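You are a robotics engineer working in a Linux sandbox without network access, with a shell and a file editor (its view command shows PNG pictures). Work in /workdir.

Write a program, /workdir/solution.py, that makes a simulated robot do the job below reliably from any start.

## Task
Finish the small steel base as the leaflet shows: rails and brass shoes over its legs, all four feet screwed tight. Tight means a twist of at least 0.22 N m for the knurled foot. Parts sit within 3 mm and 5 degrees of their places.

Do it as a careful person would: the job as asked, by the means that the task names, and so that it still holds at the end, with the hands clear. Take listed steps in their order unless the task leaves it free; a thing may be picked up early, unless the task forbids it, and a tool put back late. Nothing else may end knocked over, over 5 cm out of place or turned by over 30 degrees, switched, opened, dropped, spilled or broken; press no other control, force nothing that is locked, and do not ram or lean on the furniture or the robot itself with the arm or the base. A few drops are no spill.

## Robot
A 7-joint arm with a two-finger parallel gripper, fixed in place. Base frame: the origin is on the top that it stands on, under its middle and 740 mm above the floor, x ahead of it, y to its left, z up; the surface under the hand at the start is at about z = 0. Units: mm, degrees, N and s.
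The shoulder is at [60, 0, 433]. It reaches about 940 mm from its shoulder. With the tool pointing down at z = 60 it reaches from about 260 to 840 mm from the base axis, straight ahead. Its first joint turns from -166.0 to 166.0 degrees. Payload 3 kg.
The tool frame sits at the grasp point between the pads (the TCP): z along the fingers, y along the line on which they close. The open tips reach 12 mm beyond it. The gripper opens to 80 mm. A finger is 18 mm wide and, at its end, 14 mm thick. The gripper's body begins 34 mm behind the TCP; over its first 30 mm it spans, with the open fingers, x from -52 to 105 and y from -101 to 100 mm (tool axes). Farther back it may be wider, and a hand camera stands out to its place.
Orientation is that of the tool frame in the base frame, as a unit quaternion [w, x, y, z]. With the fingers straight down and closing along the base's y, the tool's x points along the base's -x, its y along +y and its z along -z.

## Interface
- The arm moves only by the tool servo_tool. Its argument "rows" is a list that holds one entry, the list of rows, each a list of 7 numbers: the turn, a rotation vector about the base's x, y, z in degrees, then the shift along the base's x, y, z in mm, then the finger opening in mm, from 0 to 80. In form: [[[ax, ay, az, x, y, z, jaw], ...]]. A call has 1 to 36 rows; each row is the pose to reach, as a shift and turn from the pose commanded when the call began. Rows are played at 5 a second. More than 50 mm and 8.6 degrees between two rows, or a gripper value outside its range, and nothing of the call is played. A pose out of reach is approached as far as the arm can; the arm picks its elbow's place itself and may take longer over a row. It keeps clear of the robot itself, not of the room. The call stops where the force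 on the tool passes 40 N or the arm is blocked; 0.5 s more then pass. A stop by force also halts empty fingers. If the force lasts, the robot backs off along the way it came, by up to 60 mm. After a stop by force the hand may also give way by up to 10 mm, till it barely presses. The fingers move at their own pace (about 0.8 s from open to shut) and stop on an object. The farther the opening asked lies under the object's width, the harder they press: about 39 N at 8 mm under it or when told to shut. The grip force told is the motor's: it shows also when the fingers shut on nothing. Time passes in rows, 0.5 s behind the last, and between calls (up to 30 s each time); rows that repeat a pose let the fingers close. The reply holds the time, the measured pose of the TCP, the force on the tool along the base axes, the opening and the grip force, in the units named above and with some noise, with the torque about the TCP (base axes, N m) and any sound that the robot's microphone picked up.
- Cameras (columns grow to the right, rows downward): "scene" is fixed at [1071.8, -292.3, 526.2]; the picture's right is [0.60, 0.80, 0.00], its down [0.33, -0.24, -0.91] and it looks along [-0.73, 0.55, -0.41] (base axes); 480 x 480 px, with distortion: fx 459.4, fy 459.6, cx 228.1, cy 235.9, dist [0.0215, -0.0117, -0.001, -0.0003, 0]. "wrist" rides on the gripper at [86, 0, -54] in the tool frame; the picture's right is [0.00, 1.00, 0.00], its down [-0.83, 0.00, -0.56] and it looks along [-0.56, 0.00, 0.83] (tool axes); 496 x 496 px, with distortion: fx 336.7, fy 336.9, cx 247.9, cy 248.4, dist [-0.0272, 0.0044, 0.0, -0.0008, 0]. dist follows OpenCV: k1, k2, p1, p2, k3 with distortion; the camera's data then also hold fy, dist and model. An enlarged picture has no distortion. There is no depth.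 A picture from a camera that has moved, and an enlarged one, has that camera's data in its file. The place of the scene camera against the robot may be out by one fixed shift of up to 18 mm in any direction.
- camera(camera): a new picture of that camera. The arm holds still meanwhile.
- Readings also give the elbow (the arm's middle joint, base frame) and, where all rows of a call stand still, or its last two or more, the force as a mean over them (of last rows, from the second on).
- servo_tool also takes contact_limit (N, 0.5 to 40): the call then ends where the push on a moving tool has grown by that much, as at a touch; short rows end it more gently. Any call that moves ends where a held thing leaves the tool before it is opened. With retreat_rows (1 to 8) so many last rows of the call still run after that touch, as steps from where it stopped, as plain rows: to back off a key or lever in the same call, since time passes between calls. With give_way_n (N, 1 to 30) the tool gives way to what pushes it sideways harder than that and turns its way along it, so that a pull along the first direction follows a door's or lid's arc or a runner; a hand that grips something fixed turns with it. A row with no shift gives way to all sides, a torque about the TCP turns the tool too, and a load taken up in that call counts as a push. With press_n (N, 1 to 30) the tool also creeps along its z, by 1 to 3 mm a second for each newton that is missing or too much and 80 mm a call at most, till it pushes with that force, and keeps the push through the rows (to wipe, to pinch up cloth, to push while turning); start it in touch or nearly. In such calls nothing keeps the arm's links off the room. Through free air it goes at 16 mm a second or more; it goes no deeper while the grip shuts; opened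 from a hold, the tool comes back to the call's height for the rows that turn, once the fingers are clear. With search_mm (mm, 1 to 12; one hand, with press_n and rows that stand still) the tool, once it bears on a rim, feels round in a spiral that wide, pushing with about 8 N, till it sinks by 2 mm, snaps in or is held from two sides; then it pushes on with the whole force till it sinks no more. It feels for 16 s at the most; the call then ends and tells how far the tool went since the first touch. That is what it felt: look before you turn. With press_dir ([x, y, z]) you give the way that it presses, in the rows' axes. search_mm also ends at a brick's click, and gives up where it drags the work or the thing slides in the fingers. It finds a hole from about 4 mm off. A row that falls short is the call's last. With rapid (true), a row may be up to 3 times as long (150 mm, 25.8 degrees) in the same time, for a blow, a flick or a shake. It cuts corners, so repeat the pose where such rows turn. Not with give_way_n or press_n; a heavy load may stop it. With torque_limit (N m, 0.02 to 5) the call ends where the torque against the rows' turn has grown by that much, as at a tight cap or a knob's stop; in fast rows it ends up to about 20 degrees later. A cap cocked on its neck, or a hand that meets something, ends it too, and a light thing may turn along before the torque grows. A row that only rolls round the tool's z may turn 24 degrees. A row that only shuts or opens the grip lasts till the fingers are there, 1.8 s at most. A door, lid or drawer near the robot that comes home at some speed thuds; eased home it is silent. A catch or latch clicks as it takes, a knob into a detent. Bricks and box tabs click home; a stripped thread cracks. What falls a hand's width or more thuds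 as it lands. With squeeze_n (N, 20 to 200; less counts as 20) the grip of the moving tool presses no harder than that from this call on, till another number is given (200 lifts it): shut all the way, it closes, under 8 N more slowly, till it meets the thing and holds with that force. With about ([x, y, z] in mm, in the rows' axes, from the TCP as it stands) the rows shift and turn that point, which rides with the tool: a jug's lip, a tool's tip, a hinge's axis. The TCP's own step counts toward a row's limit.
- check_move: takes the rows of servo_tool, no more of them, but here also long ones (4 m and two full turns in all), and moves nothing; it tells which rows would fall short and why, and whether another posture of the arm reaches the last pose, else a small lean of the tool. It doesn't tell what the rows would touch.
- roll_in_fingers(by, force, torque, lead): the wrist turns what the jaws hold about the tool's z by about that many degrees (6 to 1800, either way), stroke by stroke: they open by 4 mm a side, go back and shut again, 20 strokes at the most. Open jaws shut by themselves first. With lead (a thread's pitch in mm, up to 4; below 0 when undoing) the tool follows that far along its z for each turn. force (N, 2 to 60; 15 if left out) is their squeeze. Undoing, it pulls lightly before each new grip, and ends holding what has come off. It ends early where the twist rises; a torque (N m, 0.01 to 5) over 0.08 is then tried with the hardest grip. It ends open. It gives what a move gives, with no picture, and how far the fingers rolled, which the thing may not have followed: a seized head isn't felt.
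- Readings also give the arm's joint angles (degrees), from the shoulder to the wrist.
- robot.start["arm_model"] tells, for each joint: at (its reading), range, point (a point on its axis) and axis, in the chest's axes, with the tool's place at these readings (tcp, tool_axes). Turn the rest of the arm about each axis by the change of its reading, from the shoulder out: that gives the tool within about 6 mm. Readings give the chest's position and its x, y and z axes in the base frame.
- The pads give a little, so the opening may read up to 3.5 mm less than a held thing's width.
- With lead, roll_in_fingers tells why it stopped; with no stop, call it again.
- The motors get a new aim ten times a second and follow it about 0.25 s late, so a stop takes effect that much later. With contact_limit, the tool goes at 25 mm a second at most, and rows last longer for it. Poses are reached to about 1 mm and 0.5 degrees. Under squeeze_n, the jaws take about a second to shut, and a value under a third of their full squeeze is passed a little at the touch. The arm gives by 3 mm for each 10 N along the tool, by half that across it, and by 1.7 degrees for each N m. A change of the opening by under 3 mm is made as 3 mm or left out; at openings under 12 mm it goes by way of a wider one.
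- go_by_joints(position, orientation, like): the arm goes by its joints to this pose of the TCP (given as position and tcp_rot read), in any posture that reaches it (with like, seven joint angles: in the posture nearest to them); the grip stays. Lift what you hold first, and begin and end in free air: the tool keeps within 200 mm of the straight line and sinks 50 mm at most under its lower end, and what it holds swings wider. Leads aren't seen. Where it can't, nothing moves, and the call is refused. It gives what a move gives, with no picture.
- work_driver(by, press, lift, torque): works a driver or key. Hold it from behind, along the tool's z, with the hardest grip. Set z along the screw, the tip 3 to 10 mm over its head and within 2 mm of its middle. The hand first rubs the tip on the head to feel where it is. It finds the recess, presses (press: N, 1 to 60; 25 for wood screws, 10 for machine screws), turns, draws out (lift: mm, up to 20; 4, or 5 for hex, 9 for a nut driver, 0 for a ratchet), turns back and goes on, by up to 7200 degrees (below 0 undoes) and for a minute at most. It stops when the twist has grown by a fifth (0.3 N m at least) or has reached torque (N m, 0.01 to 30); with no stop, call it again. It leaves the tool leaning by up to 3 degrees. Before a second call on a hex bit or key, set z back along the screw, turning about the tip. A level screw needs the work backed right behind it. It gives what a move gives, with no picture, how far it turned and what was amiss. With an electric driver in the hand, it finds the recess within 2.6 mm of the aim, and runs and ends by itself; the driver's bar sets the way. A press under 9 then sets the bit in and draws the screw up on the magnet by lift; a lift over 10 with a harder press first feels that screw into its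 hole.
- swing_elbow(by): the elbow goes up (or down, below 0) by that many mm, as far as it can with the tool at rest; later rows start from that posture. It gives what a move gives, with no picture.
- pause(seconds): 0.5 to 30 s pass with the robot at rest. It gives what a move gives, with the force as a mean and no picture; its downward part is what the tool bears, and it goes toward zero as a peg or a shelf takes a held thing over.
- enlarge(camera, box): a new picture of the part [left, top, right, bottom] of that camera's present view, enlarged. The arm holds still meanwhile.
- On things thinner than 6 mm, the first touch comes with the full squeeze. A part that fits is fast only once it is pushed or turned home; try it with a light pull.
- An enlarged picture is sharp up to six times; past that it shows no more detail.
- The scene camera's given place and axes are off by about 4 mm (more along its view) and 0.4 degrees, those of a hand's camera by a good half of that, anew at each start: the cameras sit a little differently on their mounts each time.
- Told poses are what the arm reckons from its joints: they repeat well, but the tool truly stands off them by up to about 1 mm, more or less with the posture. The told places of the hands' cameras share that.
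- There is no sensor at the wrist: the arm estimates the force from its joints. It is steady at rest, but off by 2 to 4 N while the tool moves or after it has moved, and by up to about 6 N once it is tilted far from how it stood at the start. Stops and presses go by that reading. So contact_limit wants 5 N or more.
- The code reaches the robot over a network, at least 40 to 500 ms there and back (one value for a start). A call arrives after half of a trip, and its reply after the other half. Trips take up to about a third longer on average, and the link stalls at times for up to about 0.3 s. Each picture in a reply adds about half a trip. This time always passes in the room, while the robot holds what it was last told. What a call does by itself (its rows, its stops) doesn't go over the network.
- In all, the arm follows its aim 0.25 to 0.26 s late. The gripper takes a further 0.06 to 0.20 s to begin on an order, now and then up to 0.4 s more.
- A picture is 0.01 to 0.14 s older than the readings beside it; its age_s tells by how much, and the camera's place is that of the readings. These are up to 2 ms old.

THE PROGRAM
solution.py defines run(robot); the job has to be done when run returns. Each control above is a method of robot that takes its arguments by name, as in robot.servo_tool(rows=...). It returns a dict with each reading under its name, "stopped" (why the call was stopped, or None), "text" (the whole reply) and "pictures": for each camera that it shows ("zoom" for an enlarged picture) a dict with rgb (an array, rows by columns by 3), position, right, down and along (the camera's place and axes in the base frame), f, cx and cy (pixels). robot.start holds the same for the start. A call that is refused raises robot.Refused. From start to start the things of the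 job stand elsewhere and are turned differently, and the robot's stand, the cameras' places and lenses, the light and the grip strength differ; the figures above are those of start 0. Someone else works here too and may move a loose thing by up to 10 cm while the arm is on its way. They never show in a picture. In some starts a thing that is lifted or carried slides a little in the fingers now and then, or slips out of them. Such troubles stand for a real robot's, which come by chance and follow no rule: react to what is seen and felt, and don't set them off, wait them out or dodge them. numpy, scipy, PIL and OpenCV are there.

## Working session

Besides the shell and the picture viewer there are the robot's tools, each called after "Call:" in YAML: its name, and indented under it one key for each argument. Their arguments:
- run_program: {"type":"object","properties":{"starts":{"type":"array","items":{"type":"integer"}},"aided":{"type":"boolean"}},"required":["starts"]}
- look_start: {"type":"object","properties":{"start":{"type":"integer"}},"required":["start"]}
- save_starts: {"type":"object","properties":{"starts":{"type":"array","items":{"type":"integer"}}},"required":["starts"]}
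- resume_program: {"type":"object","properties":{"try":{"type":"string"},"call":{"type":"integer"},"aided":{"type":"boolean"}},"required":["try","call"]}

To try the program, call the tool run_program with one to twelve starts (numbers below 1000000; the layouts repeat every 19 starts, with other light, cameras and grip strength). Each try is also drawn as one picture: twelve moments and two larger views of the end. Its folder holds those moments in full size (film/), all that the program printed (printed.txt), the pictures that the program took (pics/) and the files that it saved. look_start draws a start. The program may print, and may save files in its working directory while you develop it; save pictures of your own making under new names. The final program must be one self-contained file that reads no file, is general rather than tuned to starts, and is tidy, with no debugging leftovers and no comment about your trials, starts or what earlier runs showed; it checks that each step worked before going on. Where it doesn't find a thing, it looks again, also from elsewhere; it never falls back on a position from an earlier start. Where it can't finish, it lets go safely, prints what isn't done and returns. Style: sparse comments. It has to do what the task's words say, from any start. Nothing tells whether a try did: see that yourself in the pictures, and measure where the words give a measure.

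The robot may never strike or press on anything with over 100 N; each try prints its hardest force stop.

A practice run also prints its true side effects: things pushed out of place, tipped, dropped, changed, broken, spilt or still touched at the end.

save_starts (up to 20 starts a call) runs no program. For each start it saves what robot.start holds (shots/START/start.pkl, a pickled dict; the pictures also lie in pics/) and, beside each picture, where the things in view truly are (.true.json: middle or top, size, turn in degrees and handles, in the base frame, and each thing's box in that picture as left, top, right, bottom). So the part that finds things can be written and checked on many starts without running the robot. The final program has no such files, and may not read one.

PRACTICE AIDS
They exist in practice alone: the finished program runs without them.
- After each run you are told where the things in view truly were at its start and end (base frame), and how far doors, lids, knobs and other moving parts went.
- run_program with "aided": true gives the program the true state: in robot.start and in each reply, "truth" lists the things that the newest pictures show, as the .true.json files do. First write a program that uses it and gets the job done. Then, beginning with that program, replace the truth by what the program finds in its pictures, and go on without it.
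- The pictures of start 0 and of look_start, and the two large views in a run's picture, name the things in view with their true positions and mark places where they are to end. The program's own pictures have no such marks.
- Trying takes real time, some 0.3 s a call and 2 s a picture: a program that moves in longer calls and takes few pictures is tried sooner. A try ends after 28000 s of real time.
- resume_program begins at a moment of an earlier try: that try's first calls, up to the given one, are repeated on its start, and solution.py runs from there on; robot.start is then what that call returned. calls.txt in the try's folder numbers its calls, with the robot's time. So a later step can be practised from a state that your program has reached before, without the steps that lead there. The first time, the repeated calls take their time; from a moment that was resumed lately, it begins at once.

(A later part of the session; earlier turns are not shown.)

```bash
cd /workdir/dev; cat p0_head.py p1_vision.py
```

```text
"""Finishes the steel base: long rails, short rails, brass shoes, then the four feet."""
import functools
import itertools

import cv2
import numpy as np
from scipy.optimize import least_squares
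from scipy.spatial.transform import Rotation as Rot

LEG_TOP, SPAN_X, SPAN_Y = 140.0, 250.0, 160.0
LEGS = np.array([[x * SPAN_X / 2, y * SPAN_Y / 2, 0] for x, y in ((1, 1), (-1, 1), (-1, -1), (1, -1))])
UP = np.array([0.0, 0.0, 1.0])


def rz(deg):
    return Rot.from_euler("z", deg, degrees=True)


def ry(deg):
    return Rot.from_euler("y", deg, degrees=True)


def wrap(deg, period=360.0):
    return (deg + period / 2) % period - period / 2


def bearing(v):
    return float(np.degrees(np.arctan2(v[1], v[0])))


def norm(v):
    return float(np.linalg.norm(v))


def angle(a, b):
    return float(np.degrees((a * b.inv()).magnitude()))


def slant(v):
    """How far a direction is off straight up."""
    return float(np.degrees(np.arctan2(norm(v[:2]), v[2])))


class Pose:
    def __init__(self, p, R=None):
        self.p = np.array(p, float)
        self.R = Rot.identity() if R is None else R

    def __call__(self, points):
        return self.R.apply(points) + self.p

    def __mul__(self, other):
        return Pose(self(other.p), self.R * other.R)

    def __add__(self, shift):
        return Pose(self.p + shift, self.R)

    def inv(self):
        return Pose(-self.R.inv().apply(self.p), self.R.inv())

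    def axis(self, i):
        return self.R.as_matrix()[:, i]

    @property
    def yaw(self):
        return bearing(self.axis(0))


def spin(R):
    return Pose([0, 0, 0], R)


class Solid:
    """A box, or a cylinder along z, given by its ranges in the pose's axes."""

    def __init__(self, x, y, z, pose=Pose([0, 0, 0]), is_round=False):
        ranges = np.array([r if np.ndim(r) else (-r, r) for r in (x, y, z)], float)
        self.half, self.is_round = np.ptp(ranges, axis=1) / 2, is_round
        self.middle, self.axes = pose(ranges.mean(1)), pose.R.as_matrix()
        self.extent = np.abs(self.axes) @ self.half

    def local(self, points):
        return (points - self.middle) @ self.axes

    def distance(self, points):
        q = np.abs(self.local(points))
        if self.is_round:
            q = np.stack([np.hypot(q[..., 0], q[..., 1]), 0 * q[..., 1], q[..., 2]], -1)
        q = q - self.half
        return np.linalg.norm(np.maximum(q, 0), axis=-1) + np.minimum(q.max(-1), 0)

    def hides(self, eye, points, spare=0.0):
        a, ray = self.local(eye), self.local(points) - self.local(eye) + 1e-9
        near, far = (-self.half - spare - a) / ray, (self.half + spare - a) / ray
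        return np.maximum(np.minimum(near, far).max(-1), 0) < np.minimum(np.maximum(near, far).min(-1), 1)

    def skin(self, step):
        ticks = (np.linspace(-1, 1, int(2 * h / step) + 2) for h in self.half)
        grid = np.stack(np.meshgrid(*ticks), -1).reshape(-1, 3)
        grid = grid[np.abs(grid).max(1) == 1]
        if self.is_round:
            grid[:, :2] /= np.maximum(np.linalg.norm(grid[:, :2], axis=1, keepdims=True), 1)
        return (grid * self.half) @ self.axes.T + self.middle


def gap(points, solids, far=40.0):
    """The least distance between the points and the solids, up to far."""
    low, high = points.min(0), points.max(0)
    for s in solids:
        if (s.middle + s.extent + max(far, 0) > low).all() and (s.middle - s.extent - max(far, 0) < high).all():
            far = min(far, s.distance(points).min())
    return far


def hidden(eye, points, solids, spare=1.0):
    return functools.reduce(np.logical_or, (s.hides(eye, points, spare) for s in solids), np.zeros(len(points), bool))


# ---------------------------------------------------------------- seeing

class View:
    """A picture and its camera; mount corrects the camera's told turn and place."""

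    def __init__(self, picture, mount=np.zeros(6), fingers=()):
        self.picture, self.fingers = picture, list(fingers)
        self.rgb = np.asarray(picture["rgb"], np.float32)
        self.size = self.rgb.shape[0]
        told = Rot.from_matrix(np.array([picture[k] for k in ("right", "down", "along")]).T)
        self.pose = Pose(picture["position"], told) * Pose(mount[3:], Rot.from_rotvec(mount[:3], degrees=True))
        self.eye, self.axes = self.pose.p, self.pose.R.as_matrix()
        self.f = np.array([picture["f"], picture.get("fy", picture["f"])])
        self.centre = np.array([picture["cx"], picture["cy"]])
        self.dist = picture.get("dist")

    def project(self, points):
        c = (np.asarray(points, float) - self.eye) @ self.axes
        x, y = (np.clip(c[..., i] / np.maximum(c[..., 2], 1.0), -1.5, 1.5) for i in (0, 1))
        if self.dist is not None:
            k1, k2, p1, p2, k3 = self.dist
            r2 = x * x + y * y
            k = 1 + r2 * (k1 + r2 * (k2 + r2 * k3))
            x, y = x * k + 2 * p1 * x * y + p2 * (r2 + 2 * x * x), y * k + p1 * (r2 + 2 * y * y) + 2 * p2 * x * y
        return np.stack([x, y], -1) * self.f + self.centre

    def scale(self, point):
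        """Pixels per mm at this point."""
        return self.f[0] / max((point - self.eye) @ self.axes[:, 2], 1.0)

    def shows(self, points, margin=2):
        uv = self.project(points)
        return ((uv > margin) & (uv < self.size - 1 - margin)).all(-1)

    def ground(self, z):
        """Where the middle of the view meets this height."""
        return self.eye + self.axes[:, 2] * (z - self.eye[2]) / min(self.axes[2, 2], -0.3) * [1, 1, 0] + UP * (z - self.eye[2])


def sample(image, uv):
    uv = uv.astype(np.float32)
    return cv2.remap(image, uv[..., 0], uv[..., 1], cv2.INTER_LINEAR, borderMode=cv2.BORDER_REPLICATE)


def tones(rgb):
    """Log brightness, redness and blueness: light and colour cast only shift them."""
    c = np.log(rgb + 8.0)
    return np.stack([c.mean(-1), c[..., 0] - c[..., 1], c[..., 2] - c[..., 1]], -1)


class Plan:
    """A picture redrawn from straight above, true to scale at one height, less what the solids hide."""

    def __init__(self, view, centre, half, step, solids=()):
        self.step, self.corner = step, np.array([centre[0] - half, centre[1] - half, centre[2]], float)
        self.eye, n = view.eye, int(2 * half / step) + 1
        points = self.point(np.stack(np.meshgrid(np.arange(n), np.arange(n)), -1))
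        blur = 0.4 * step * view.scale(np.asarray(centre, float))
        rgb = cv2.GaussianBlur(view.rgb, (0, 0), blur) if 0.6 < blur < 12 else view.rgb
        self.rgb, self.in_view = sample(rgb, view.project(points)), view.shows(points)
        self.seen = self.in_view & ~self.shade(solids)

    def point(self, cells):
        cells = np.asarray(cells, float) * self.step
        return self.corner + np.concatenate([cells, 0 * cells[..., :1]], -1)

    def cells(self, points):
        return np.rint((points - self.corner)[:, :2] / self.step).astype(np.int32)

    def flatten(self, points):
        """Where the lines of sight through the points meet this height."""
        drop = np.maximum(self.eye[2] - points[:, 2:], 10.0)
        return self.eye + (points - self.eye) * (self.eye[2] - self.corner[2]) / drop

    def shade(self, solids):
        mask = np.zeros(self.in_view.shape, np.uint8)
        for solid in solids:
            points = solid.skin(solid.half[0] / 2 if solid.is_round else 1e4)
            if points[:, 2].max() > self.corner[2] + 3:
                points[:, 2] = np.maximum(points[:, 2], self.corner[2])
                cv2.fillConvexPoly(mask, cv2.convexHull(self.cells(self.flatten(points))), 1)
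        return mask > 0

    def grain(self):
        """The direction of the edges, as a vector at twice their angle."""
        c = np.log(self.rgb + 25.0)
        gx, gy = (cv2.Sobel(c, cv2.CV_32F, *d, scale=1 / 8) for d in ((1, 0), (0, 1)))
        a, b = (gx * gx - gy * gy).sum(-1), (2 * gx * gy).sum(-1)
        return (np.dstack([a, b]) * (self.seen / (np.hypot(a, b) + 0.003))[..., None]).astype(np.float32)

    def stamp(self, points, weights):
        cells = np.rint(points[:, :2] / self.step).astype(int)
        r = np.abs(cells).max() + 1
        stamp = np.zeros((2 * r + 1, 2 * r + 1), np.float32)
        np.add.at(stamp, (cells[:, 1] + r, cells[:, 0] + r), weights)
        return stamp

    def match(self, points, tangents):
        """How well the outline lies on edges when it is shifted to each cell."""
        twice = 2 * np.arctan2(tangents[:, 1], tangents[:, 0])
        return sum(cv2.filter2D(self.grain[..., i], -1, self.stamp(points, -f(twice) / len(points)),
                                borderType=cv2.BORDER_CONSTANT) for i, f in enumerate((np.cos, np.sin)))

    def peaks(self, kind, table=None, ease=1.0):
        """Places where the outline and the tint of the kind's top both fit, the best first."""
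        if table is not None:
            tint = (kind.tint(*np.moveaxis(tones(self.rgb) - table, -1, 0)) * self.seen).astype(np.float32)
            area = np.vstack([kind.face, kind.around])
            weights = np.repeat([1 / len(kind.face), -1 / len(kind.around)], [len(kind.face), len(kind.around)])
        best, turn = np.full(self.seen.shape, -1.0, np.float32), np.zeros(self.seen.shape)
        for yaw in kind.yaws:
            score = self.match(*map(rz(yaw).apply, kind.edges))
            if table is not None:
                score += cv2.filter2D(tint, -1, self.stamp(rz(yaw).apply(area), weights), borderType=cv2.BORDER_CONSTANT)
            turn[score > best] = yaw
            best = np.maximum(best, score)
        k = 2 * int(kind.apart / self.step) + 1
        rows, cols = np.nonzero((best >= cv2.dilate(best, np.ones((k, k)))) & (best > ease * kind.least))
        return [Pose(self.point([c, r]), rz(turn[r, c])) for r, c in sorted(zip(rows, cols), key=lambda i: -best[i])]

    def align(self, kind, pose, doubt):
        """Shifts the pose to where its whole outline fits best. Gives how well, and the pose."""
        points, tangents = kind.outline(pose.inv()(self.eye))
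        points, ahead = self.flatten(pose(points)), self.flatten(pose(points + 0.2 * tangents))
        n, k = len(self.seen) // 2, int(doubt / self.step)
        score = cv2.GaussianBlur(self.match(points - self.point([n, n]), ahead - points), (0, 0), 0.7)
        score = score[n - k:n + k + 1, n - k:n + k + 1]
        row, col = np.unravel_index(score.argmax(), score.shape)
        nearer = (self.eye[2] - pose(kind.middle)[2]) / (self.eye[2] - self.corner[2])
        return score.max(), pose + np.array([col - k, row - k, 0]) * self.step * nearer


def line(a, b, step=1.5):
    a, b = np.array(a, float), np.array(b, float)
    n = max(int(norm(b - a) / step), 2)
    return a + np.outer(np.linspace(0, 1, n), b - a), np.tile((b - a) / norm(b - a), (n, 1))


def join(*edges):
    return tuple(np.vstack(e) for e in zip(*edges))


def rectangle(length, width, x=0.0, y=0.0, z=0.0, step=1.5, trim=2.0):
    a, b = length / 2, width / 2
    return join(*(line((x + trim - a, y + s * b, z), (x + a - trim, y + s * b, z), step) for s in (-1, 1)),
                *(line((x + s * a, y + trim - b, z), (x + s * a, y + b - trim, z), step) for s in (-1, 1)))


def circle(radius, x=0.0, y=0.0, z=0.0, n=40):
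    t = np.arange(n) * 2 * np.pi / n
    return np.c_[x + radius * np.cos(t), y + radius * np.sin(t), z + 0 * t], np.c_[-np.sin(t), np.cos(t), 0 * t]


def patch(length, width, step=4.0):
    x, y = (np.linspace(-s / 2, s / 2, int(s / step) + 2) for s in (length, width))
    return np.array([[a, b, 0.0] for a in x for b in y])


def edge_offsets(view, points, tangents, reach):
    """For each outline point: its normal in the picture, the nearest strong edge along it (px), and its strength."""
    uv = view.project(points)
    t = view.project(points + 0.2 * tangents) - uv
    t /= np.linalg.norm(t, axis=1, keepdims=True) + 1e-9
    normals, scale = np.c_[-t[:, 1], t[:, 0]], view.scale(points.mean(0))
    steps = np.linspace(-1, 1, 33) * max(reach * scale, 4.0)
    gap = steps[1] - steps[0]
    image = cv2.GaussianBlur(np.log(view.rgb + 40.0), (0, 0), max(1.0, 0.9 * gap))

    def slopes(uv, steps):
        along = np.linspace(-1, 1, 5) * max(0.4 * scale, 2.0)
        profile = np.mean([sample(image, (uv + a * t)[:, None] + steps[:, None] * normals[:, None]) for a in along], 0)
        return np.linalg.norm(np.gradient(profile, axis=1), axis=2) * max(1.5, gap) / gap

    slope = slopes(uv, steps)
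    grain = np.median(slopes(np.random.default_rng(0).uniform(0, view.size, uv.shape), steps))
    crest = (slope[:, 1:-1] >= slope[:, :-2]) & (slope[:, 1:-1] > slope[:, 2:])
    i = 1 + np.argmax(crest * slope[:, 1:-1] * np.exp(-(steps[1:-1] / steps[-1]) ** 2), axis=1)
    n = np.arange(len(i))
    left, mid, right = slope[n, i - 1], slope[n, i], slope[n, i + 1]
    offset = steps[i] + gap * np.clip(0.5 * (left - right) / (left - 2 * mid + right - 1e-9), -1, 1)
    return uv, normals, offset, np.clip((mid - 2.2 * grain) / 0.02, 0, 1) * crest.any(1)


def fit(views, outline, pose, slack, reaches, solids=()):
    """Moves the pose till its outline lies on the pictures' edges. Gives it and the share of the outline found.

    slack: how far it may shift (mm) and turn (degrees) along its own axes; reaches: how far edges are sought.
    """
    slack = np.array(slack, float)
    start, x, share = pose, np.zeros(6), 0.0

    def moved(x):
        return start * Pose(x[:3] * slack[:3], Rot.from_rotvec(x[3:] * slack[3:], degrees=True))

    for reach in reaches:
        pose, rows, count = moved(x), [], 0
        for view in views:
            points, tangents = outline(pose.inv()(view.eye))
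            keep = view.shows(pose(points), 4) & ~hidden(view.eye, pose(points), [*solids, *view.fingers])
            if keep.sum() < 12:
                continue
            points, count = points[keep], count + keep.sum()
            uv, normals, offset, strength = edge_offsets(view, pose(points), pose.R.apply(tangents[keep]), reach)
            slopes = [((view.project(moved(x + d)(points)) - uv) * normals).sum(1) / 0.01 for d in np.eye(6) * 0.01]
            scale = view.scale(pose(points).mean(0))
            rows.append(np.c_[np.array(slopes).T / scale, offset / scale, strength, 0 * offset + 1 / scale])
        if not rows:
            return pose, 0.0
        rows = np.vstack(rows)
        jac, offset, strength, pixel = rows[:, :6], rows[:, 6], rows[:, 7], rows[:, 8]
        step = np.zeros(6)
        for width in np.geomspace(0.6, 0.2, 6) * reach:
            weight = strength / (1 + ((offset - jac @ step) / np.maximum(width, 0.7 * pixel)) ** 2) ** 2
            weight = weight * 30 / (count * (0.25 * reach) ** 2)
            step = np.linalg.solve(jac.T @ (jac * weight[:, None]) + np.eye(6), jac.T @ (weight * offset) - x)
        x = x + step
        share = float(np.mean(strength * (np.abs(offset - jac @ step) < 0.5 + pixel)))
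    return moved(x), share


def box_edges(size, radius, eye):
    """The outline of a box with rounded edges, its top at z = 0, as seen from the eye."""
    core, middle, edges = size / 2 - radius, -UP * size[2] / 2, []
    for along, signs in itertools.product(range(3), itertools.product((-1, 1), repeat=2)):
        u, (a, b) = np.eye(3)[along], np.eye(3)[[along - 1, along - 2]] * np.array(signs)[:, None]
        centre = middle + core * (a + b)
        out = np.cross(u, eye - centre)
        out *= np.sign(out @ (a + b)) / (norm(out) + 1e-9)
        if min(out @ a, out @ b) > 0:
            edges.append(line(*(centre + radius * out + s * u * (core - 1) for s in (-1, 1)), 1.0))
    return join(*edges)


def turned_edges(profile, eye, n):
    """The outline of a convex turned shape, given by radii and heights from the top down, as seen from the eye."""
    corners = np.array([(0, profile[0][1]), *profile, (0, profile[-1][1])], float)
    edges = []
    for before, (r, z), after in zip(corners, corners[1:], corners[2:]):
        points, tangents = circle(r, z=z, n=n)
        out, up = points[:, :2] @ eye[:2] / r - r, eye[2] - z
        faces = [dr * up - dz * out > 0 for dr, dz in ((r, z) - before, after - (r, z))]
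        edges.append((points[faces[0] != faces[1]], tangents[faces[0] != faces[1]]))
        if after[0] == r and norm(eye[:2]) > max(r, 0.25 * abs(up)):
            for side in (-1, 1):
                p = rz(bearing(eye) + side * np.degrees(np.arccos(r / norm(eye[:2])))).apply([r, 0, 0])
                edges.append(line(p + UP * z, p + UP * after[1], 1.3))
    return join(*edges)


def foot_outline(eye):
    edges, others = [], []
    for profile, n in (([(16.5, 0), (18, -2), (18, -14)], 80), ([(8.5, -16), (8.5, -20)], 36),
                       ([(3.7, -21), (3.7, -33.5), (2.9, -35)], 18)):
        points, tangents = turned_edges(profile, eye, n)
        rays = points[:, None] + np.linspace(1, 45, 30)[:, None] * ((eye - points) / norm(eye))[:, None]
        keep = ~np.any([s.distance(rays).min(1) < 0.5 for s in others] or [np.zeros(len(points))], axis=0)
        edges.append((points[keep], tangents[keep]))
        others.append(Solid(profile[1][0], profile[1][0], (profile[-1][1], profile[0][1]), is_round=True))
    return join(*edges)


def shoe_outline(eye):
    edges, height, aside = [box_edges(SHOE.size, 1.3, eye)], SHOE.size[2], norm(eye[:2])
    if eye[2] > 0.2 * aside:
        edges.append(circle(4.87, n=40))
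    if -height - eye[2] > 0.2 * aside:
        edges.append(rectangle(25.4, 25.4, z=-height, step=2.0))
    return join(*edges)


def soft(x):
    return np.clip(0.5 + x, 0.0, 1.0)


class Kind:
    """A sort of thing. Its frame lies in the middle of its top face, with x along its length.

    edges, face and tint describe its top; rests lists how it can lie: its tilt and the height of its middle.
    """

    def __init__(self, name, size, edges, tint=None, yaws=(0,), least=1.0, step=2.0, apart=16.0, holes=(), face=None,
                 outline=None, rests=None, middle=None):
        self.name, self.size, self.edges, self.tint, self.yaws = name, np.array(size, float), edges, tint, yaws
        self.least, self.step, self.apart, self.outline = least, step, apart, outline or (lambda eye: edges)
        self.middle, self.rests = -UP * (middle or size[2] / 2), rests or [(0, size[2] / 2)]
        self.face = patch(size[0] - 6, size[1] - 6) if face is None else face
        self.around = rectangle(size[0] + 12, size[1] + 12, step=4)[0]
        for x, width in holes:
            self.face = self.face[np.abs(self.face - [x, 0, 0]).max(1) > width / 2 + 2]
            self.around = np.vstack([self.around, patch(width - 5, width - 5, 3) + [x, 0, 0]])

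    def lying(self, xy, yaw, tilt, height):
        return Pose([xy[0], xy[1], height], rz(yaw) * ry(tilt)) * Pose(-self.middle)


def rail(name, span, tint):
    holes = [(s * span / 2, 25.6) for s in (-1, 1)]
    edges = join(rectangle(span + 55.6, 43.6), *(rectangle(w, w, x, step=0.8) for x, w in holes))
    return Kind(name, (span + 56, 44, 14), edges, tint, range(0, 180, 3), 0.85, 2.5, 30, holes)


LONG = rail("long walnut rail", SPAN_X,
            lambda light, red, blue: soft(-5 * light - 1.2) * soft(20 * red - 0.8) * soft(10 * blue + 2))
SHORT = rail("short maple rail", SPAN_Y,
             lambda light, red, blue: np.clip(2 * light - 5 * blue, -0.4, 1.2) * soft(10 * blue + 3))
SHOE = Kind("brass shoe", (29.95, 29.95, 34.6), join(rectangle(29.8, 29.8, step=1), circle(4.87, n=60)),
            lambda light, red, blue: np.maximum(soft(-8 * blue - 1.4), soft(6 * light - 1.8)),
            range(0, 90, 10), 1.1, 1.5, holes=[(0, 8)], outline=shoe_outline, rests=[(0, 17.3), (90, 15), (180, 17.3)])
FOOT = Kind("foot", (36, 36, 35), circle(17.5),
            lambda light, red, blue: 2 * soft(-6 * light - 1.2) * soft(20 * blue - 2) * soft(20 * red + 3.4),
            face=join(circle(5, n=8), circle(10, n=16), circle(14, n=16))[0], least=1.2,
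            outline=foot_outline, rests=[(0, 27), (96, 18), (180, 8)], middle=8)
RACK = Kind("rack", (240, 40, 19), rectangle(240, 40), lambda light, red, blue: soft(-15 * red - 2.4),
            range(0, 180, 4), 1.0, 3.0, 100)
BASE = Kind("base", (274, 184, LEG_TOP),
            join(*(line((-105, s * y, 0), (105, s * y, 0)) for s in (-1, 1) for y in (69, 91)),
                 *(line((s * x, -60, 0), (s * x, 60, 0)) for s in (-1, 1) for x in (114, 136))),
            yaws=range(0, 180, 3), least=0.45, apart=60)
RING = Kind("ring", (13, 13, 1), join(circle(6.5), circle(4.15)), least=0.4, step=0.4, apart=5)
BORE = Kind("shoe's bore", (10, 10, 1), circle(4.87, n=60), least=0.35, step=0.4, apart=5)
RAILS = (LONG, SHORT)
```

```bash
cd /workdir/dev; cat p2_arm.py p3_room.py
```

```text
# ---------------------------------------------------------------- moving

class Trouble(Exception):
    """A step didn't work."""


def tool(yaw, tilt=0.0):
    """Fingers down with the camera looking towards yaw; tilt swings the fingers away from there, the camera up."""
    return rz(yaw) * ry(180 + tilt)


def fingers(jaw, pose=Pose([0, 0, 0])):
    return [Solid(x, (s * jaw / 2, s * (jaw / 2 + thick)), z, pose)
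            for s in (-1, 1) for x, thick, z in ((9.5, 14, (-6, 12)), (10.5, 19, (-20, -6)), (11, 26, (-37, -20)))]


@functools.lru_cache
def finger_skin(jaw):
    return np.vstack([s.skin(6) for s in fingers(jaw)])


PALM = np.vstack([s.skin(14) for s in (
    Solid(23, 102, (-60, -34)), Solid(30, 101, (-103, -60)), Solid((-52, -30), 17, (-98, -56)),
    Solid((30, 75), 22, (-90, -56)), Solid((75, 108), 22, (-90, -46)), Solid(25, 90, (-160, -103)),
    Solid(47, 47, (-260, -103), is_round=True))])
WRIST = 62 * Rot.random(80, random_state=0).apply(UP)


def blend(a, b, t):
    return Pose(a.p + t * (b.p - a.p), Rot.from_rotvec(t * (b.R * a.R.inv()).as_rotvec()) * a.R)


def steps(path, mm, deg):
    """Poses along path(0..1), easing in and out, no farther apart than given."""
    n = 1
    while True:
        t = np.linspace(0, 1, n + 1)
        poses = [path(s) for s in t - 0.6 * np.sin(2 * np.pi * t) / (2 * np.pi)]
        worst = max(max(norm(a.p - b.p) / mm, angle(a.R, b.R) / deg) for a, b in zip(poses, poses[1:]))
        if worst <= 1:
            return poses[1:]
        n = max(n + 1, int(n * worst))


def straight(*poses, mm=40.0, deg=8.0):
    return [p for a, b in zip(poses, poses[1:]) for p in steps(functools.partial(blend, a, b), mm, deg)]


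class Arm:
    """goal is the pose last commanded, at the one last measured."""

    def __init__(self, robot):
        self.robot = robot
        self.read(robot.start)
        self.goal, self.jaw = self.at, 80.0
        self.shoulder = np.array(robot.start["chest position"]) + robot.start["arm_model"]["point"][1]
        self.camera = self.at.inv() * View(robot.start["pictures"]["wrist"]).pose

    def read(self, reply):
        w, x, y, z = reply["tcp_rot"]
        self.at, self.opening = Pose(reply["position"], Rot.from_quat([x, y, z, w])), reply["opening"]
        return reply["stopped"] if "stopped" in reply else None

    def rows(self, poses):
        return [[[*map(float, (p.R * self.goal.R.inv()).as_rotvec(degrees=True)), *map(float, p.p - self.goal.p),
                  float(self.jaw)] for p in poses]]

    def play(self, poses, jaw=None, may_stop=False, **options):
        """Runs the poses. Gives why they were stopped, or None."""
        self.jaw = self.jaw if jaw is None else jaw
        for i in range(0, len(poses), 36):
            path = [self.goal, *poses[i:i + 36]]
            stopped = self.read(self.robot.servo_tool(rows=self.rows(path[1:]), **options))
            self.goal = path[-1]
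            if stopped and "row's line" in stopped:
                passed = (blend(a, b, t) for a, b in zip(path, path[1:]) for t in np.linspace(0, 1, 9))
                self.goal = min(passed, key=lambda p: norm(p.p - self.at.p) + angle(p.R, self.at.R))
            if (stopped and "row's line" not in stopped) or norm(self.at.p - self.goal.p) > 7:
                self.goal, stopped = self.at, stopped or "it fell short"
            if stopped and not may_stop:
                raise Trouble("the arm was stopped: " + stopped.split(";")[0])
            if stopped:
                return stopped
        return None

    def move(self, *poses, mm=40.0, deg=8.0, rest=0, **options):
        return self.play(straight(self.goal, *poses, mm=mm, deg=deg) + [poses[-1]] * rest, **options)

    def feel(self, *poses, limit=6.0):
        """Goes slowly till something is touched. Tells whether it was."""
        stopped = self.move(*poses, mm=4.0, deg=2.0, rest=1, may_stop=True, contact_limit=limit)
        if stopped and "as much as was asked" not in stopped:
            raise Trouble("the arm was stopped: " + stopped.split(";")[0])
        return bool(stopped)

    def grip(self, jaw):
        self.play([self.goal] * 4, jaw=jaw)

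    def trim(self):
        """At rest in free air: takes in part of what lies between the commanded and the measured pose."""
        self.goal = Pose(blend(self.goal, self.at, 0.45).p, blend(self.goal, self.at, 0.3).R)

    def polar(self, pose):
        """Radius, bearing and height about the shoulder, then the hand's roll and lean against that bearing."""
        d = pose.p - self.shoulder
        local = rz(-bearing(d)) * pose.R * ry(180)
        q = local.as_quat()
        roll = wrap(np.degrees(2 * np.arctan2(q[2], q[3])) - 45) + 45
        return np.r_[norm(d[:2]), bearing(d), pose.p[2], roll, (local * rz(-roll)).as_rotvec()]

    def unpolar(self, v):
        return Pose(self.shoulder * [1, 1, 0] + rz(v[1]).apply([v[0], 0, v[2]]),
                    rz(v[1]) * Rot.from_rotvec(v[4:]) * rz(v[3]) * ry(180))

    def arc(self, *poses, mm=45.0):
        """Round the robot rather than through it, and the way round that the wrist can roll."""
        marks = [self.polar(p) for p in poses]
        return [p for a, b in zip(marks, marks[1:]) for p in steps(lambda t: self.unpolar(a + t * (b - a)), mm, 8.0)]

    def above(self, pose, radius=330.0, height=305.0):
        """The place at cruising height from which the hand comes down to this pose."""
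        v = self.polar(pose)
        v[0], v[2] = np.clip(v[0], radius, 760), max(v[2], height)
        return self.unpolar(v)

    def wrist(self, pose):
        back = pose.p - 207 * pose.axis(2)
        inward = np.cross(pose.axis(2), np.cross(back - self.shoulder, UP))
        return back + 88 * inward / norm(inward)

    def spare(self, pose):
        """About how many mm the pose lies inside the arm's reach."""
        distance = norm(self.wrist(pose) - self.shoulder)
        return min(distance - 240, 717 - distance, 3 * (148 - abs(self.polar(pose)[3] - 45)))

    def can_follow(self, poses):
        poses = [poses[i] for i in sorted(set(np.linspace(0, len(poses) - 1, 36).astype(int)))]
        try:
            return "would fall short" not in self.robot.check_move(rows=self.rows(poses))["text"]
        except self.robot.Refused:
            return False


class Eyes:
    def __init__(self, arm):
        self.arm, self.robot, self.mount = arm, arm.robot, np.zeros(6)
        self.lens = self.robot.start["pictures"]["wrist"]

    def expected(self, pose):
        """The view that the hand's camera has from this pose of the tool."""
        camera = pose * self.arm.camera
        right, down, along = camera.R.as_matrix().T
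        picture = dict(self.lens, position=camera.p, right=right, down=down, along=along)
        return View(picture, self.mount, fingers(self.arm.opening, pose))

    def taken(self, picture):
        return View(picture, self.mount, fingers(self.arm.opening, self.arm.at))

    def wide(self):
        return self.taken(self.robot.camera(camera="wrist")["pictures"]["wrist"])

    def zoom(self, points, margin):
        """An enlarged view of these points and that many mm about them."""
        view, points = self.expected(self.arm.at), np.atleast_2d(points)
        uv = np.clip(view.project(points), 0, view.size)
        half = np.ptp(uv, axis=0).max() / 2 + margin * view.scale(points.mean(0))
        if half > 0.4 * view.size:
            return self.wide()
        half = int(max(half, view.size / 12 + 1))
        u, v = np.clip((uv.min(0) + uv.max(0)) / 2, half, view.size - half).astype(int).tolist()
        reply = self.robot.enlarge(camera="wrist", box=[u - half, v - half, u + half, v + half])
        return self.taken(reply["pictures"]["zoom"])

    def post(self, point, yaw, tilt, distance, slope, side=0.0):
        """The tool's pose with the camera that far from the point, looking at it slope degrees off the vertical."""
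        eye = point + (rz(yaw) * ry(-slope)).apply([0, side, distance])
        return Pose(eye - tool(yaw, tilt).apply(self.arm.camera.p), tool(yaw, tilt))

    def hole(self, kind, point, doubt):
        """Finds a round hole near the point. Gives its place and the view, or None."""
        view = self.zoom(point, doubt + 10)
        for pose in Plan(view, point, doubt + 8, kind.step).peaks(kind)[:3]:
            pose, share = fit([view], kind.outline, pose, (2, 2, 0, 0, 0, 0), (1.0, 0.6, 0.4))
            note('hole', kind.name, round(share, 2), (pose.p - point).round(1))  # DBG
            if share > 0.6:
                return pose.p, view
        return None

    def calibrate(self, ring, go):
        """Looks at one leg's ring from all round to learn how the camera truly sits on the hand."""
        ahead, sights = bearing(ring - self.arm.shoulder), []
        for yaw, *rest in ((180, 34, 330, 0, 0), (180, 0, 130, 15, 0), (90, 0, 130, 45, 0), (90, 0, 230, 12, 80),
                           (0, 0, 130, 15, -45), (0, -15, 150, 50, 0), (0, 25, 130, 0, 0), (-85, 0, 130, 15, 0),
                           (-85, 0, 130, 50, 40)):
            pose = self.post(ring, ahead + yaw, *rest)
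            if self.arm.spare(pose) > 0:
                go(pose)
                found = self.hole(RING, ring, 10)
                if found:
                    sights.append((found[1].picture, found[1].project(found[0])))
        if len(sights) < 6:
            raise Trouble("the leg's ring wasn't seen often enough to check the camera")

        def misses(x):
            views = [View(picture, x[:6]) for picture, _ in sights]
            off = [(v.project(x[6:]) - uv) / v.scale(x[6:]) for v, (_, uv) in zip(views, sights)]
            return np.r_[np.ravel(off) / 0.12, x[:3] / 0.4, x[3:6] / 2.5, (x[8] - LEG_TOP) / 1.0]

        self.mount = least_squares(misses, np.r_[np.zeros(6), ring], loss="soft_l1").x[:6]
        note('calib', len(sights), self.mount)  # DBG


# ---------------------------------------------------------------- what is where

STAND = [Solid((-190, 150), (-125, 217), (60, 100)), Solid(125, 125, (0, 60), is_round=True),
         Solid((-187, -133), (143, 197), (100, 1200), is_round=True), Solid((-100, 135), 85, (100, 520))]
SLOTS = {LONG: [Pose([0, s * SPAN_Y / 2, -46]) for s in (-1, 1)],
         SHORT: [Pose([s * SPAN_X / 2, 0, -32], rz(90)) for s in (-1, 1)],
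         SHOE: [Pose(leg + 2.6 * UP) for leg in LEGS],
         FOOT: [Pose(leg + 22.6 * UP) for leg in LEGS]}


class Part:
    def __init__(self, kind, pose):
        self.kind, self.pose = kind, pose

    @property
    def middle(self):
        return self.pose(self.kind.middle)

    @property
    def lean(self):
        return slant(self.pose.axis(2))

    def solids(self):
        length, width, height = self.kind.size
        if self.kind is FOOT:
            return [Solid(r, r, z, self.pose, True) for r, z in ((18, (-14, 0)), (8.5, (-20, -14)), (4, (-35, -20)))]
        if self.kind is BASE:
            return [Solid(length / 2, width / 2, (-height, 23 - height), self.pose)] + [
                Solid(r, r, z, self.pose * Pose(leg)) for leg in LEGS for r, z in ((19, (-68, -60)), (12, (-height, 0)))]
        return [Solid(length / 2, width / 2, (-height, 0), self.pose)]

    def skin(self, step=9.0):
        return np.vstack([s.skin(step) for s in self.solids()])

    def overlaps(self, solids):
        return gap(np.vstack([self.skin(), self.middle]), solids) < -4


class Room:
    """The base (its pose lies amid the tops of its legs), the filled slots, the loose parts and the bare table."""
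    CELL, CORNER = 5.0, np.array([-550.0, -900.0])

    def __init__(self, eyes):
        self.eyes, self.base, self.rack = eyes, None, None
        self.filled, self.loose, self.table = set(), [], np.zeros((361, 361), bool)

    def open_slots(self, kind):
        return [i for i in range(len(SLOTS[kind])) if (kind, i) not in self.filled]

    def slot(self, kind, i):
        return self.base * SLOTS[kind][i]

    def parts(self, kind):
        return [p for p in self.loose if p.kind is kind]

    def missing(self, kind):
        return len(self.open_slots(kind)) - len(self.parts(kind))

    def solids(self, *without):
        parts = [Part(kind, pose) for kind, pose in ((BASE, self.base), (RACK, self.rack)) if pose]
        parts += [Part(kind, self.slot(kind, i)) for kind, i in self.filled]
        return STAND + [s for p in parts + self.loose if p not in without for s in p.solids()]

    def cells(self, points):
        return np.clip(np.rint((points[..., :2] - self.CORNER) / self.CELL), 0, len(self.table) - 1).astype(np.int32)

    def elbow_room(self, solids=()):
        """A function that tells how far points lie from anything but bare table."""
        bare = cv2.morphologyEx(self.table.astype(np.uint8), cv2.MORPH_CLOSE, np.ones((5, 5), np.uint8))
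        for solid in solids:
            cv2.fillConvexPoly(bare, cv2.convexHull(self.cells(solid.skin(1e4 if not solid.is_round else 8))), 0)
        distance = cv2.distanceTransform(bare, cv2.DIST_L2, 5) * self.CELL
        return lambda points: distance.T[tuple(np.moveaxis(self.cells(points), -1, 0))]

    def locate(self, part, view, doubt=3.0):
        """Refits a part that lies about where it was. Tells how much of its outline was found."""
        flat = part.kind is not FOOT and min(part.lean % 90, -part.lean % 90) < 0.1
        turns = np.abs(part.pose.R.inv().apply(UP)) * 3 if flat else (3, 3, 3 * (part.kind is not FOOT))
        shifts = doubt - (doubt - 0.7) * np.abs(part.pose.R.inv().apply(UP))
        pose, share = fit([view], part.kind.outline, part.pose, (*shifts, *turns), (doubt, 1.5, 0.8, 0.5), self.solids(part))
        note('locate', part.kind.name, round(share, 2), (pose.p - part.pose.p).round(1))  # DBG
        if share > 0.7:
            part.pose = pose
        return share

    def identify(self, kind, pose, *without):
        """Takes a closer look at what may be a part, and finds how it lies. Gives the part or None."""
        solids, guess = self.solids(*without), Part(kind, pose)
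        if kind in RAILS:
            view = self.eyes.zoom(guess.skin(1e4), 20)
            for slack in ((6, 4, 0.7, 0, 0, 3), (10, 8, 15, 6, 8, 3)):
                guess.pose, share = fit([view], kind.outline, pose, slack, (8, 4, 2, 1.2), solids)
                note('identify', kind.name, round(share, 2), guess.middle.round(0))  # DBG
                if share > 0.74:
                    return guess
            return None
        view = self.eyes.zoom(guess.middle, 50)
        plan, ray, best = Plan(view, guess.middle, 55, 1.0, solids + view.fingers), guess.middle - view.eye, (0, None, 0)
        for tilt, height in kind.rests:
            at = view.eye + ray * (height - view.eye[2]) / ray[2]
            yaws = range(0, 360, 15) if 0 < tilt < 180 else range(0, 90, 10) if kind is SHOE else [0]
            aligned = sorted((plan.align(kind, kind.lying(at, yaw, tilt, height), 16) for yaw in yaws), key=lambda a: -a[0])
            for _, start in aligned[:3 if 0 < tilt < 180 else 1]:
                upward = np.abs(start.R.inv().apply(UP))
                turns = 4 * upward if kind is SHOE else (4, 4, 0)
                found, share = fit([view], kind.outline, start, (*(3 - 2 * upward), *turns), (2.5, 1.2, 0.7), solids)
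                points = found(kind.outline(found.inv()(view.eye))[0])
                proof = (share - 0.65) * np.sum(~hidden(view.eye, points, solids + view.fingers))
                best = max(best, (proof, Part(kind, found), share), key=lambda b: b[0])
        note('identify', kind.name, round(best[0]), round(best[2], 2), guess.middle.round(0), best[1] and round(best[1].lean))  # DBG
        return best[1] if best[0] > 13 and best[2] > 0.8 else None

    def scan(self, ease=1.0):
        """From high up: drops the parts that are gone and adds those that are new."""
        view = self.eyes.wide()
        centre = view.ground(0)
        near = Plan(view, centre, 330, 3, self.solids() + view.fingers)
        table = np.median(tones(near.rgb)[near.seen], axis=0)

        def peaks(kind, solids, ease=1.0):
            return Plan(view, centre + UP * kind.size[2], 520, kind.step, solids + view.fingers).peaks(kind, table, ease)

        if self.rack is None:
            self.rack = next(iter(peaks(RACK, self.solids(*self.loose))), None)
        for kind in filter(self.open_slots, SLOTS):
            found = peaks(kind, self.solids(*self.loose), ease)
            for part in self.parts(kind):
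                skin = part.skin(30)
                in_sight = view.shows(skin, 10) & ~hidden(view.eye, skin, self.solids(*self.loose) + view.fingers)
                stays = part.lean < 15 and any(
                    norm((p.p - part.pose.p)[:2]) < 4 and (kind is FOOT or abs(wrap(p.yaw - part.pose.yaw, 90)) < 8)
                    for p in found)
                if not stays and in_sight.mean() > 0.6:
                    again = self.identify(kind, part.pose, part)
                    self.loose.remove(part)
                    self.loose += [again] if again else []
            tries = 2 + 2 * self.missing(kind)
            for pose in found:
                guess = Part(kind, pose)
                known = [s for p in self.loose if p.kind is kind or p.kind not in RAILS for s in p.solids()]
                if tries and self.missing(kind) > 0 and not guess.overlaps(known + STAND):
                    tries -= 1
                    part = self.identify(kind, pose)
                    if part and not part.overlaps(known):
                        self.loose.append(part)
        whole = Plan(view, [*(self.CORNER + 900), 0], 900, self.CELL, view.fingers)
        light, red, blue = np.moveaxis(tones(whole.rgb) - table, -1, 0)
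        wood = (np.abs(red) < 0.07) & (np.abs(blue + 0.03) < 0.1) & (light > -1.1) & (light < 0.4)
        self.table |= whole.seen & (wood | whole.shade(self.solids()))
```

```bash
cd /workdir/dev; cat p4_plan.py
```

```text
# ---------------------------------------------------------------- planning

TIPPING = 108


def cheapest(options, judge, enough=12):
    """options are (cost, ...); judge refuses one, or gives a further cost and its result. Gives both for the best."""
    best = None
    for cost, *option in sorted(options, key=lambda o: o[0]):
        if best and (cost >= best[0] - 1 or not enough):
            break
        verdict = judge(*option)
        enough -= bool(verdict)
        if verdict and (not best or cost + verdict[0] < best[0]):
            best = cost + verdict[0], verdict[1]
    return best


def depth(tilt):
    """How far the fingertips reach below the grasp point."""
    return 12 * np.cos(np.radians(tilt)) + 9.5 * abs(np.sin(np.radians(tilt)))


def approach(pose):
    """The way in to a grasp: from where it is last looked at, down, and then along the fingers."""
    near = pose + pose.axis(2) * -40
    return [Pose([*near.p[:2], pose.p[2] + 62], pose.R), near, pose]


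class Grasp:
    """grip is the tool's pose in the part's frame; lifts are the moves, in the room's frame, that free the part."""

    def __init__(self, part, grip, jaw, lifts):
        self.part, self.grip, self.jaw, self.lifts = part, grip, jaw, lifts


class Planner:
    def __init__(self, arm, room):
        self.arm, self.room, self.refused = arm, room, []

    def clearance(self, poses, jaw, solids, held=None, own=()):
        """The least room that the hand, and the points held in it, have along the poses."""
        least = 30.0
        for pose in poses:
            body = np.vstack([pose(PALM), self.arm.wrist(pose) + WRIST])
            least = min(least, body[:, 2].min(), gap(body, [*solids, *own], least),
                        gap(pose(finger_skin(round(jaw))), solids, least) + 3.5)
            if held is not None:
                least = min(least, gap(pose(held), solids, least) + 3.5)
            if least < 0:
                break
        return least

    def strain(self, poses, jaw, solids, own=()):
        """A cost for poses that are near the end of the reach or near other things; None where they can't be."""
        spare = min(map(self.arm.spare, poses))
        room = self.clearance(poses, jaw, solids, own=own) if spare > 0 else 0
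        return max(25 - spare, 0) / 2 + 2 * max(11 - room, 0) if room > 4.5 else None

    def holds(self, part):
        """Ways to take the part: cost, tool pose, width between the pads, and whether it can be fitted so."""
        kind, pose = part.kind, part.pose
        if kind in RAILS:
            end = kind.size[0] / 2 - 28
            for turn, hole, tilt in itertools.product((0, 180), range(32, int(2 * end - 25), 6), (10, 0, 20, -10, 30, 40)):
                grasp = pose * spin(rz(turn)) * Pose([end - hole, 0, depth(tilt) - 12.2], tool(180, tilt))
                cost = abs(tilt - 10) / 3 + abs(hole - 68) / 8 + max(abs(end - hole) - 60, 0) / 4
                yield cost, grasp, 44, 44 <= hole <= 80 and tilt >= 0
            return
        standing = abs(part.lean - 90) > 45
        first = pose.yaw if standing else bearing(pose.axis(2))
        for yaw, tilt in itertools.product(range(0, 360, 180 if not standing else 90 if kind is SHOE else 15),
                                           (0, 12, -12, 24, -24, 35, 45, 55)):
            point = part.middle + UP * (9.3 if kind is SHOE and standing else 3 if part.lean < 45 else 0)
            point[2] = max(point[2], depth(tilt) + 2.2)
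            grasp = Pose(point, tool(first + yaw, tilt))
            askew = slant(-grasp.R.inv().apply(pose.axis(2)))
            yield abs(tilt) / 6 + askew / 4, grasp, int(kind.size[1] + 0.5), askew < 57

    def seat(self, kind, grip, jaw):
        """The best open slot for a part held so. Gives the cost, and the slot's number and the part's turn in it."""
        solids = self.room.solids(*self.room.loose)
        turns = range(0, 360, 180 if kind in RAILS else 90 if kind is SHOE else 30)

        def judge(i, turn):
            pose = self.room.slot(kind, i) * spin(rz(turn)) * grip
            cost = self.strain([pose, pose + UP * 45, pose + UP * 100], jaw, solids)
            return cost is not None and (cost, (i, turn))

        return cheapest([(abs(self.arm.polar(self.room.slot(kind, i) * spin(rz(turn)) * grip)[3] - 20) / 50, i, turn)
                           for i in self.room.open_slots(kind) for turn in turns], judge)

    def lifts(self, part, pose, width, solids):
        """How to get the part up and away; from under the robot's plate it has to go sideways first."""
        skin, bare = part.skin(), self.room.elbow_room()
        held, need = pose.inv()(skin), min(gap(skin, solids) + 2.5, 9)
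        options = [(abs(rise - 90) / 100, [Pose(UP * rise)]) for rise in (90, 160, 40)]
        if gap(skin, STAND, 70) < 70:
            pitches = (0, 15, 25, 35) if part.kind in RAILS else (0,)
            for pitch, yaw, shift, rise in itertools.product(pitches, range(0, 360, 45), (20, 40, 60, 85, 110), (70, 140)):
                out = rz(part.pose.yaw + yaw).apply([1, 0, 0])
                if (not pitch or yaw % 180 == 0) and out @ (part.middle - self.arm.shoulder) > 0:
                    heel = Pose(part.middle - out * part.kind.size[0] / 2)
                    free = heel * Pose(out * shift + UP * 10, Rot.from_rotvec(np.cross(out, UP) * pitch, degrees=True)) * heel.inv()
                    options.append((3 + shift / 15 + pitch / 12 + rise / 200, [Pose(UP * 8), free, free + UP * rise]))

        def judge(moves):
            marks = [pose] + [m * pose for m in moves]
            path = straight(*marks, mm=22)
            if min(map(self.arm.spare, marks)) < 0 or self.clearance(path, width, solids, held) < min(need, 4.5):
                return None
            low = np.vstack([p(held) for p in path])
            low = low[(low[:, 2] < 110) & (np.min([s.distance(low * [1, 1, 0]) for s in part.solids()], axis=0) > 22)]
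            if len(moves) > 1 and bare(low).min(initial=99) < 10:
                return None
            onward = self.arm.arc(marks[-1], self.arm.above(marks[-1], 400 if part.kind is LONG else 330))
            room = self.clearance(path[len(path) // 3:] + onward, width, solids, held)
            return room > min(need, 4.5) and (max(min(need + 4, 13) - room, 0) / 2, moves)

        return cheapest(options, judge)

    def grasp(self, part, to_fit=True, without=(), suits=None):
        """The best grasp of a part, one that it can be fitted with if so asked. Gives the cost and the grasp."""
        solids, own = self.room.solids(part, *without), part.solids()

        def judge(pose, width, play):
            if any(norm(pose.p - p.p) < 12 and angle(pose.R, p.R) < 8 for p in self.refused):
                return None
            cost = self.strain(approach(pose)[::-1], width + play, solids, own)
            if cost is None:
                return None
            grip, first = part.pose.inv() * pose, approach(pose)[0]
            if self.clearance(self.arm.arc(self.arm.above(first), first), width + play, solids) < 4.5:
                return None
            seat = self.seat(part.kind, grip, width + 10) if to_fit else (0,)
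            lifts = seat and self.lifts(part, pose, width, solids)
            if lifts and (suits is None or suits(grip)):
                return cost + seat[0] + lifts[0], Grasp(part, grip, width + play, lifts[1])
            return None

        options = [(cost + abs(self.arm.polar(pose)[3] - 20) / 50 + extra, pose, width, play)
                   for cost, pose, width, fits in self.holds(part) if fits or not to_fit
                   for extra, play in ((0, 14), (2, 9), (6, 5))]
        return cheapest(options, judge)

    def berth(self, part, grip, lean, away_from=None, handy=True):
        """A tool pose that sets the held part down on bare table at that lean; if handy, ready to be fitted."""
        held, solids = grip.inv(), self.room.solids(part)
        tilt = min(range(-58, 59), key=lambda t: abs(slant(tool(0, t).apply(held.axis(2))) - lean) + abs(t) / 500)
        if abs(slant(tool(0, tilt).apply(held.axis(2))) - lean) > 5:
            return None
        room, need = self.room.elbow_room(solids), 14 if part.kind in RAILS else 42
        ticks = np.arange(-400, 401, 25)
        spots = part.middle * [1, 1, 0] + np.array([[x, y, 0] for x in ticks for y in ticks])
        spots = spots[np.abs(np.linalg.norm((spots - self.arm.shoulder)[:, :2], axis=1) - 530) < 200]
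        if away_from:
            spots = spots[np.min([s.distance(spots) for s in away_from.solids()], axis=0) > 130]
        options, now = [], (part.pose * grip).R
        for yaw in range(0, 360, 15 if part.kind in RAILS else 45):
            there = Part(part.kind, spin(tool(yaw, tilt)) * held)
            skin = there.skin(20)
            origin = -np.r_[there.middle[:2], skin[:, 2].min()]
            least = room(spots[:, None] + skin + origin).min(1)
            options += [(norm(spot - part.middle) + angle(tool(yaw, tilt), now) / 2 + 2 * max(need + 30 - free, 0),
                         Pose(spot + origin, tool(yaw, tilt))) for spot, free in zip(spots, least) if free > need]
        checks = 25
        for _, pose in sorted(options, key=lambda o: o[0]):
            if self.strain([pose, pose + UP * 60, pose + UP * 130], part.kind.size[1] + 14, solids) == 0:
                there = Part(part.kind, pose * held)
                if lean == TIPPING:
                    there.pose = part.kind.lying(there.middle, bearing(there.pose.axis(2)), *part.kind.rests[1])
                if not handy or self.grasp(there, without=[part]):
                    return pose
                checks -= 1
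                if not checks:
                    break
        return None

    def drag(self, part):
        """For a rail that can't be gripped: where to press on it with the fingertips, and the shift to slide it by."""
        solids, skin = self.room.solids(part), part.skin(15)
        bare, need = self.room.elbow_room(), min(gap(skin, solids) - 1, 10)
        out = part.pose.axis(1) * np.sign(part.pose.axis(1) @ (part.middle - self.arm.shoulder))
        presses = []
        for along, tilt in itertools.product((0, 20, -20, 45, -45, 70, -70), (0, 10, 18, 25, 32)):
            edge = 12 * np.sin(np.radians(tilt)) - 9 * np.cos(np.radians(tilt)) if tilt else 0
            point = part.pose([along, 0, 0]) - out * (edge + (11 if tilt else 0)) + UP * depth(tilt)
            for yaw in (180, 0) if not tilt else (180,):
                pose = Pose(point, tool(bearing(out) + yaw, tilt))
                if self.arm.spare(pose) > 0:
                    presses.append((abs(along) + tilt / 2 + max(15 - self.arm.spare(pose), 0), pose))
        presses = [pose for _, pose in sorted(presses, key=lambda p: p[0])[:8]]
        fallback = None
        for length, turn in itertools.product((30, 50, 70, 90, 115, 140), (0, 35, -35, 65, -65, 180)):
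            shift = rz(turn).apply(-out) * length
            swept = np.vstack([skin + shift * t for t in (0.2, 0.4, 0.6, 0.8, 1.0, 1.15)])
            if gap(swept, solids) < need or bare(skin + shift).min() < min(bare(skin).min(), 15):
                continue
            pose = next((p for p in presses if self.strain([p + UP * 50, p, p + shift / 2, p + shift, p + shift + UP * 70],
                                                           50, solids) is not None), None)
            if pose:
                after = self.grasp(Part(part.kind, part.pose + shift * 0.8), without=[part])
                if after and after[0] < 12:
                    return pose, shift
                fallback = (pose, shift) if after or turn == 0 else fallback
        return fallback
```

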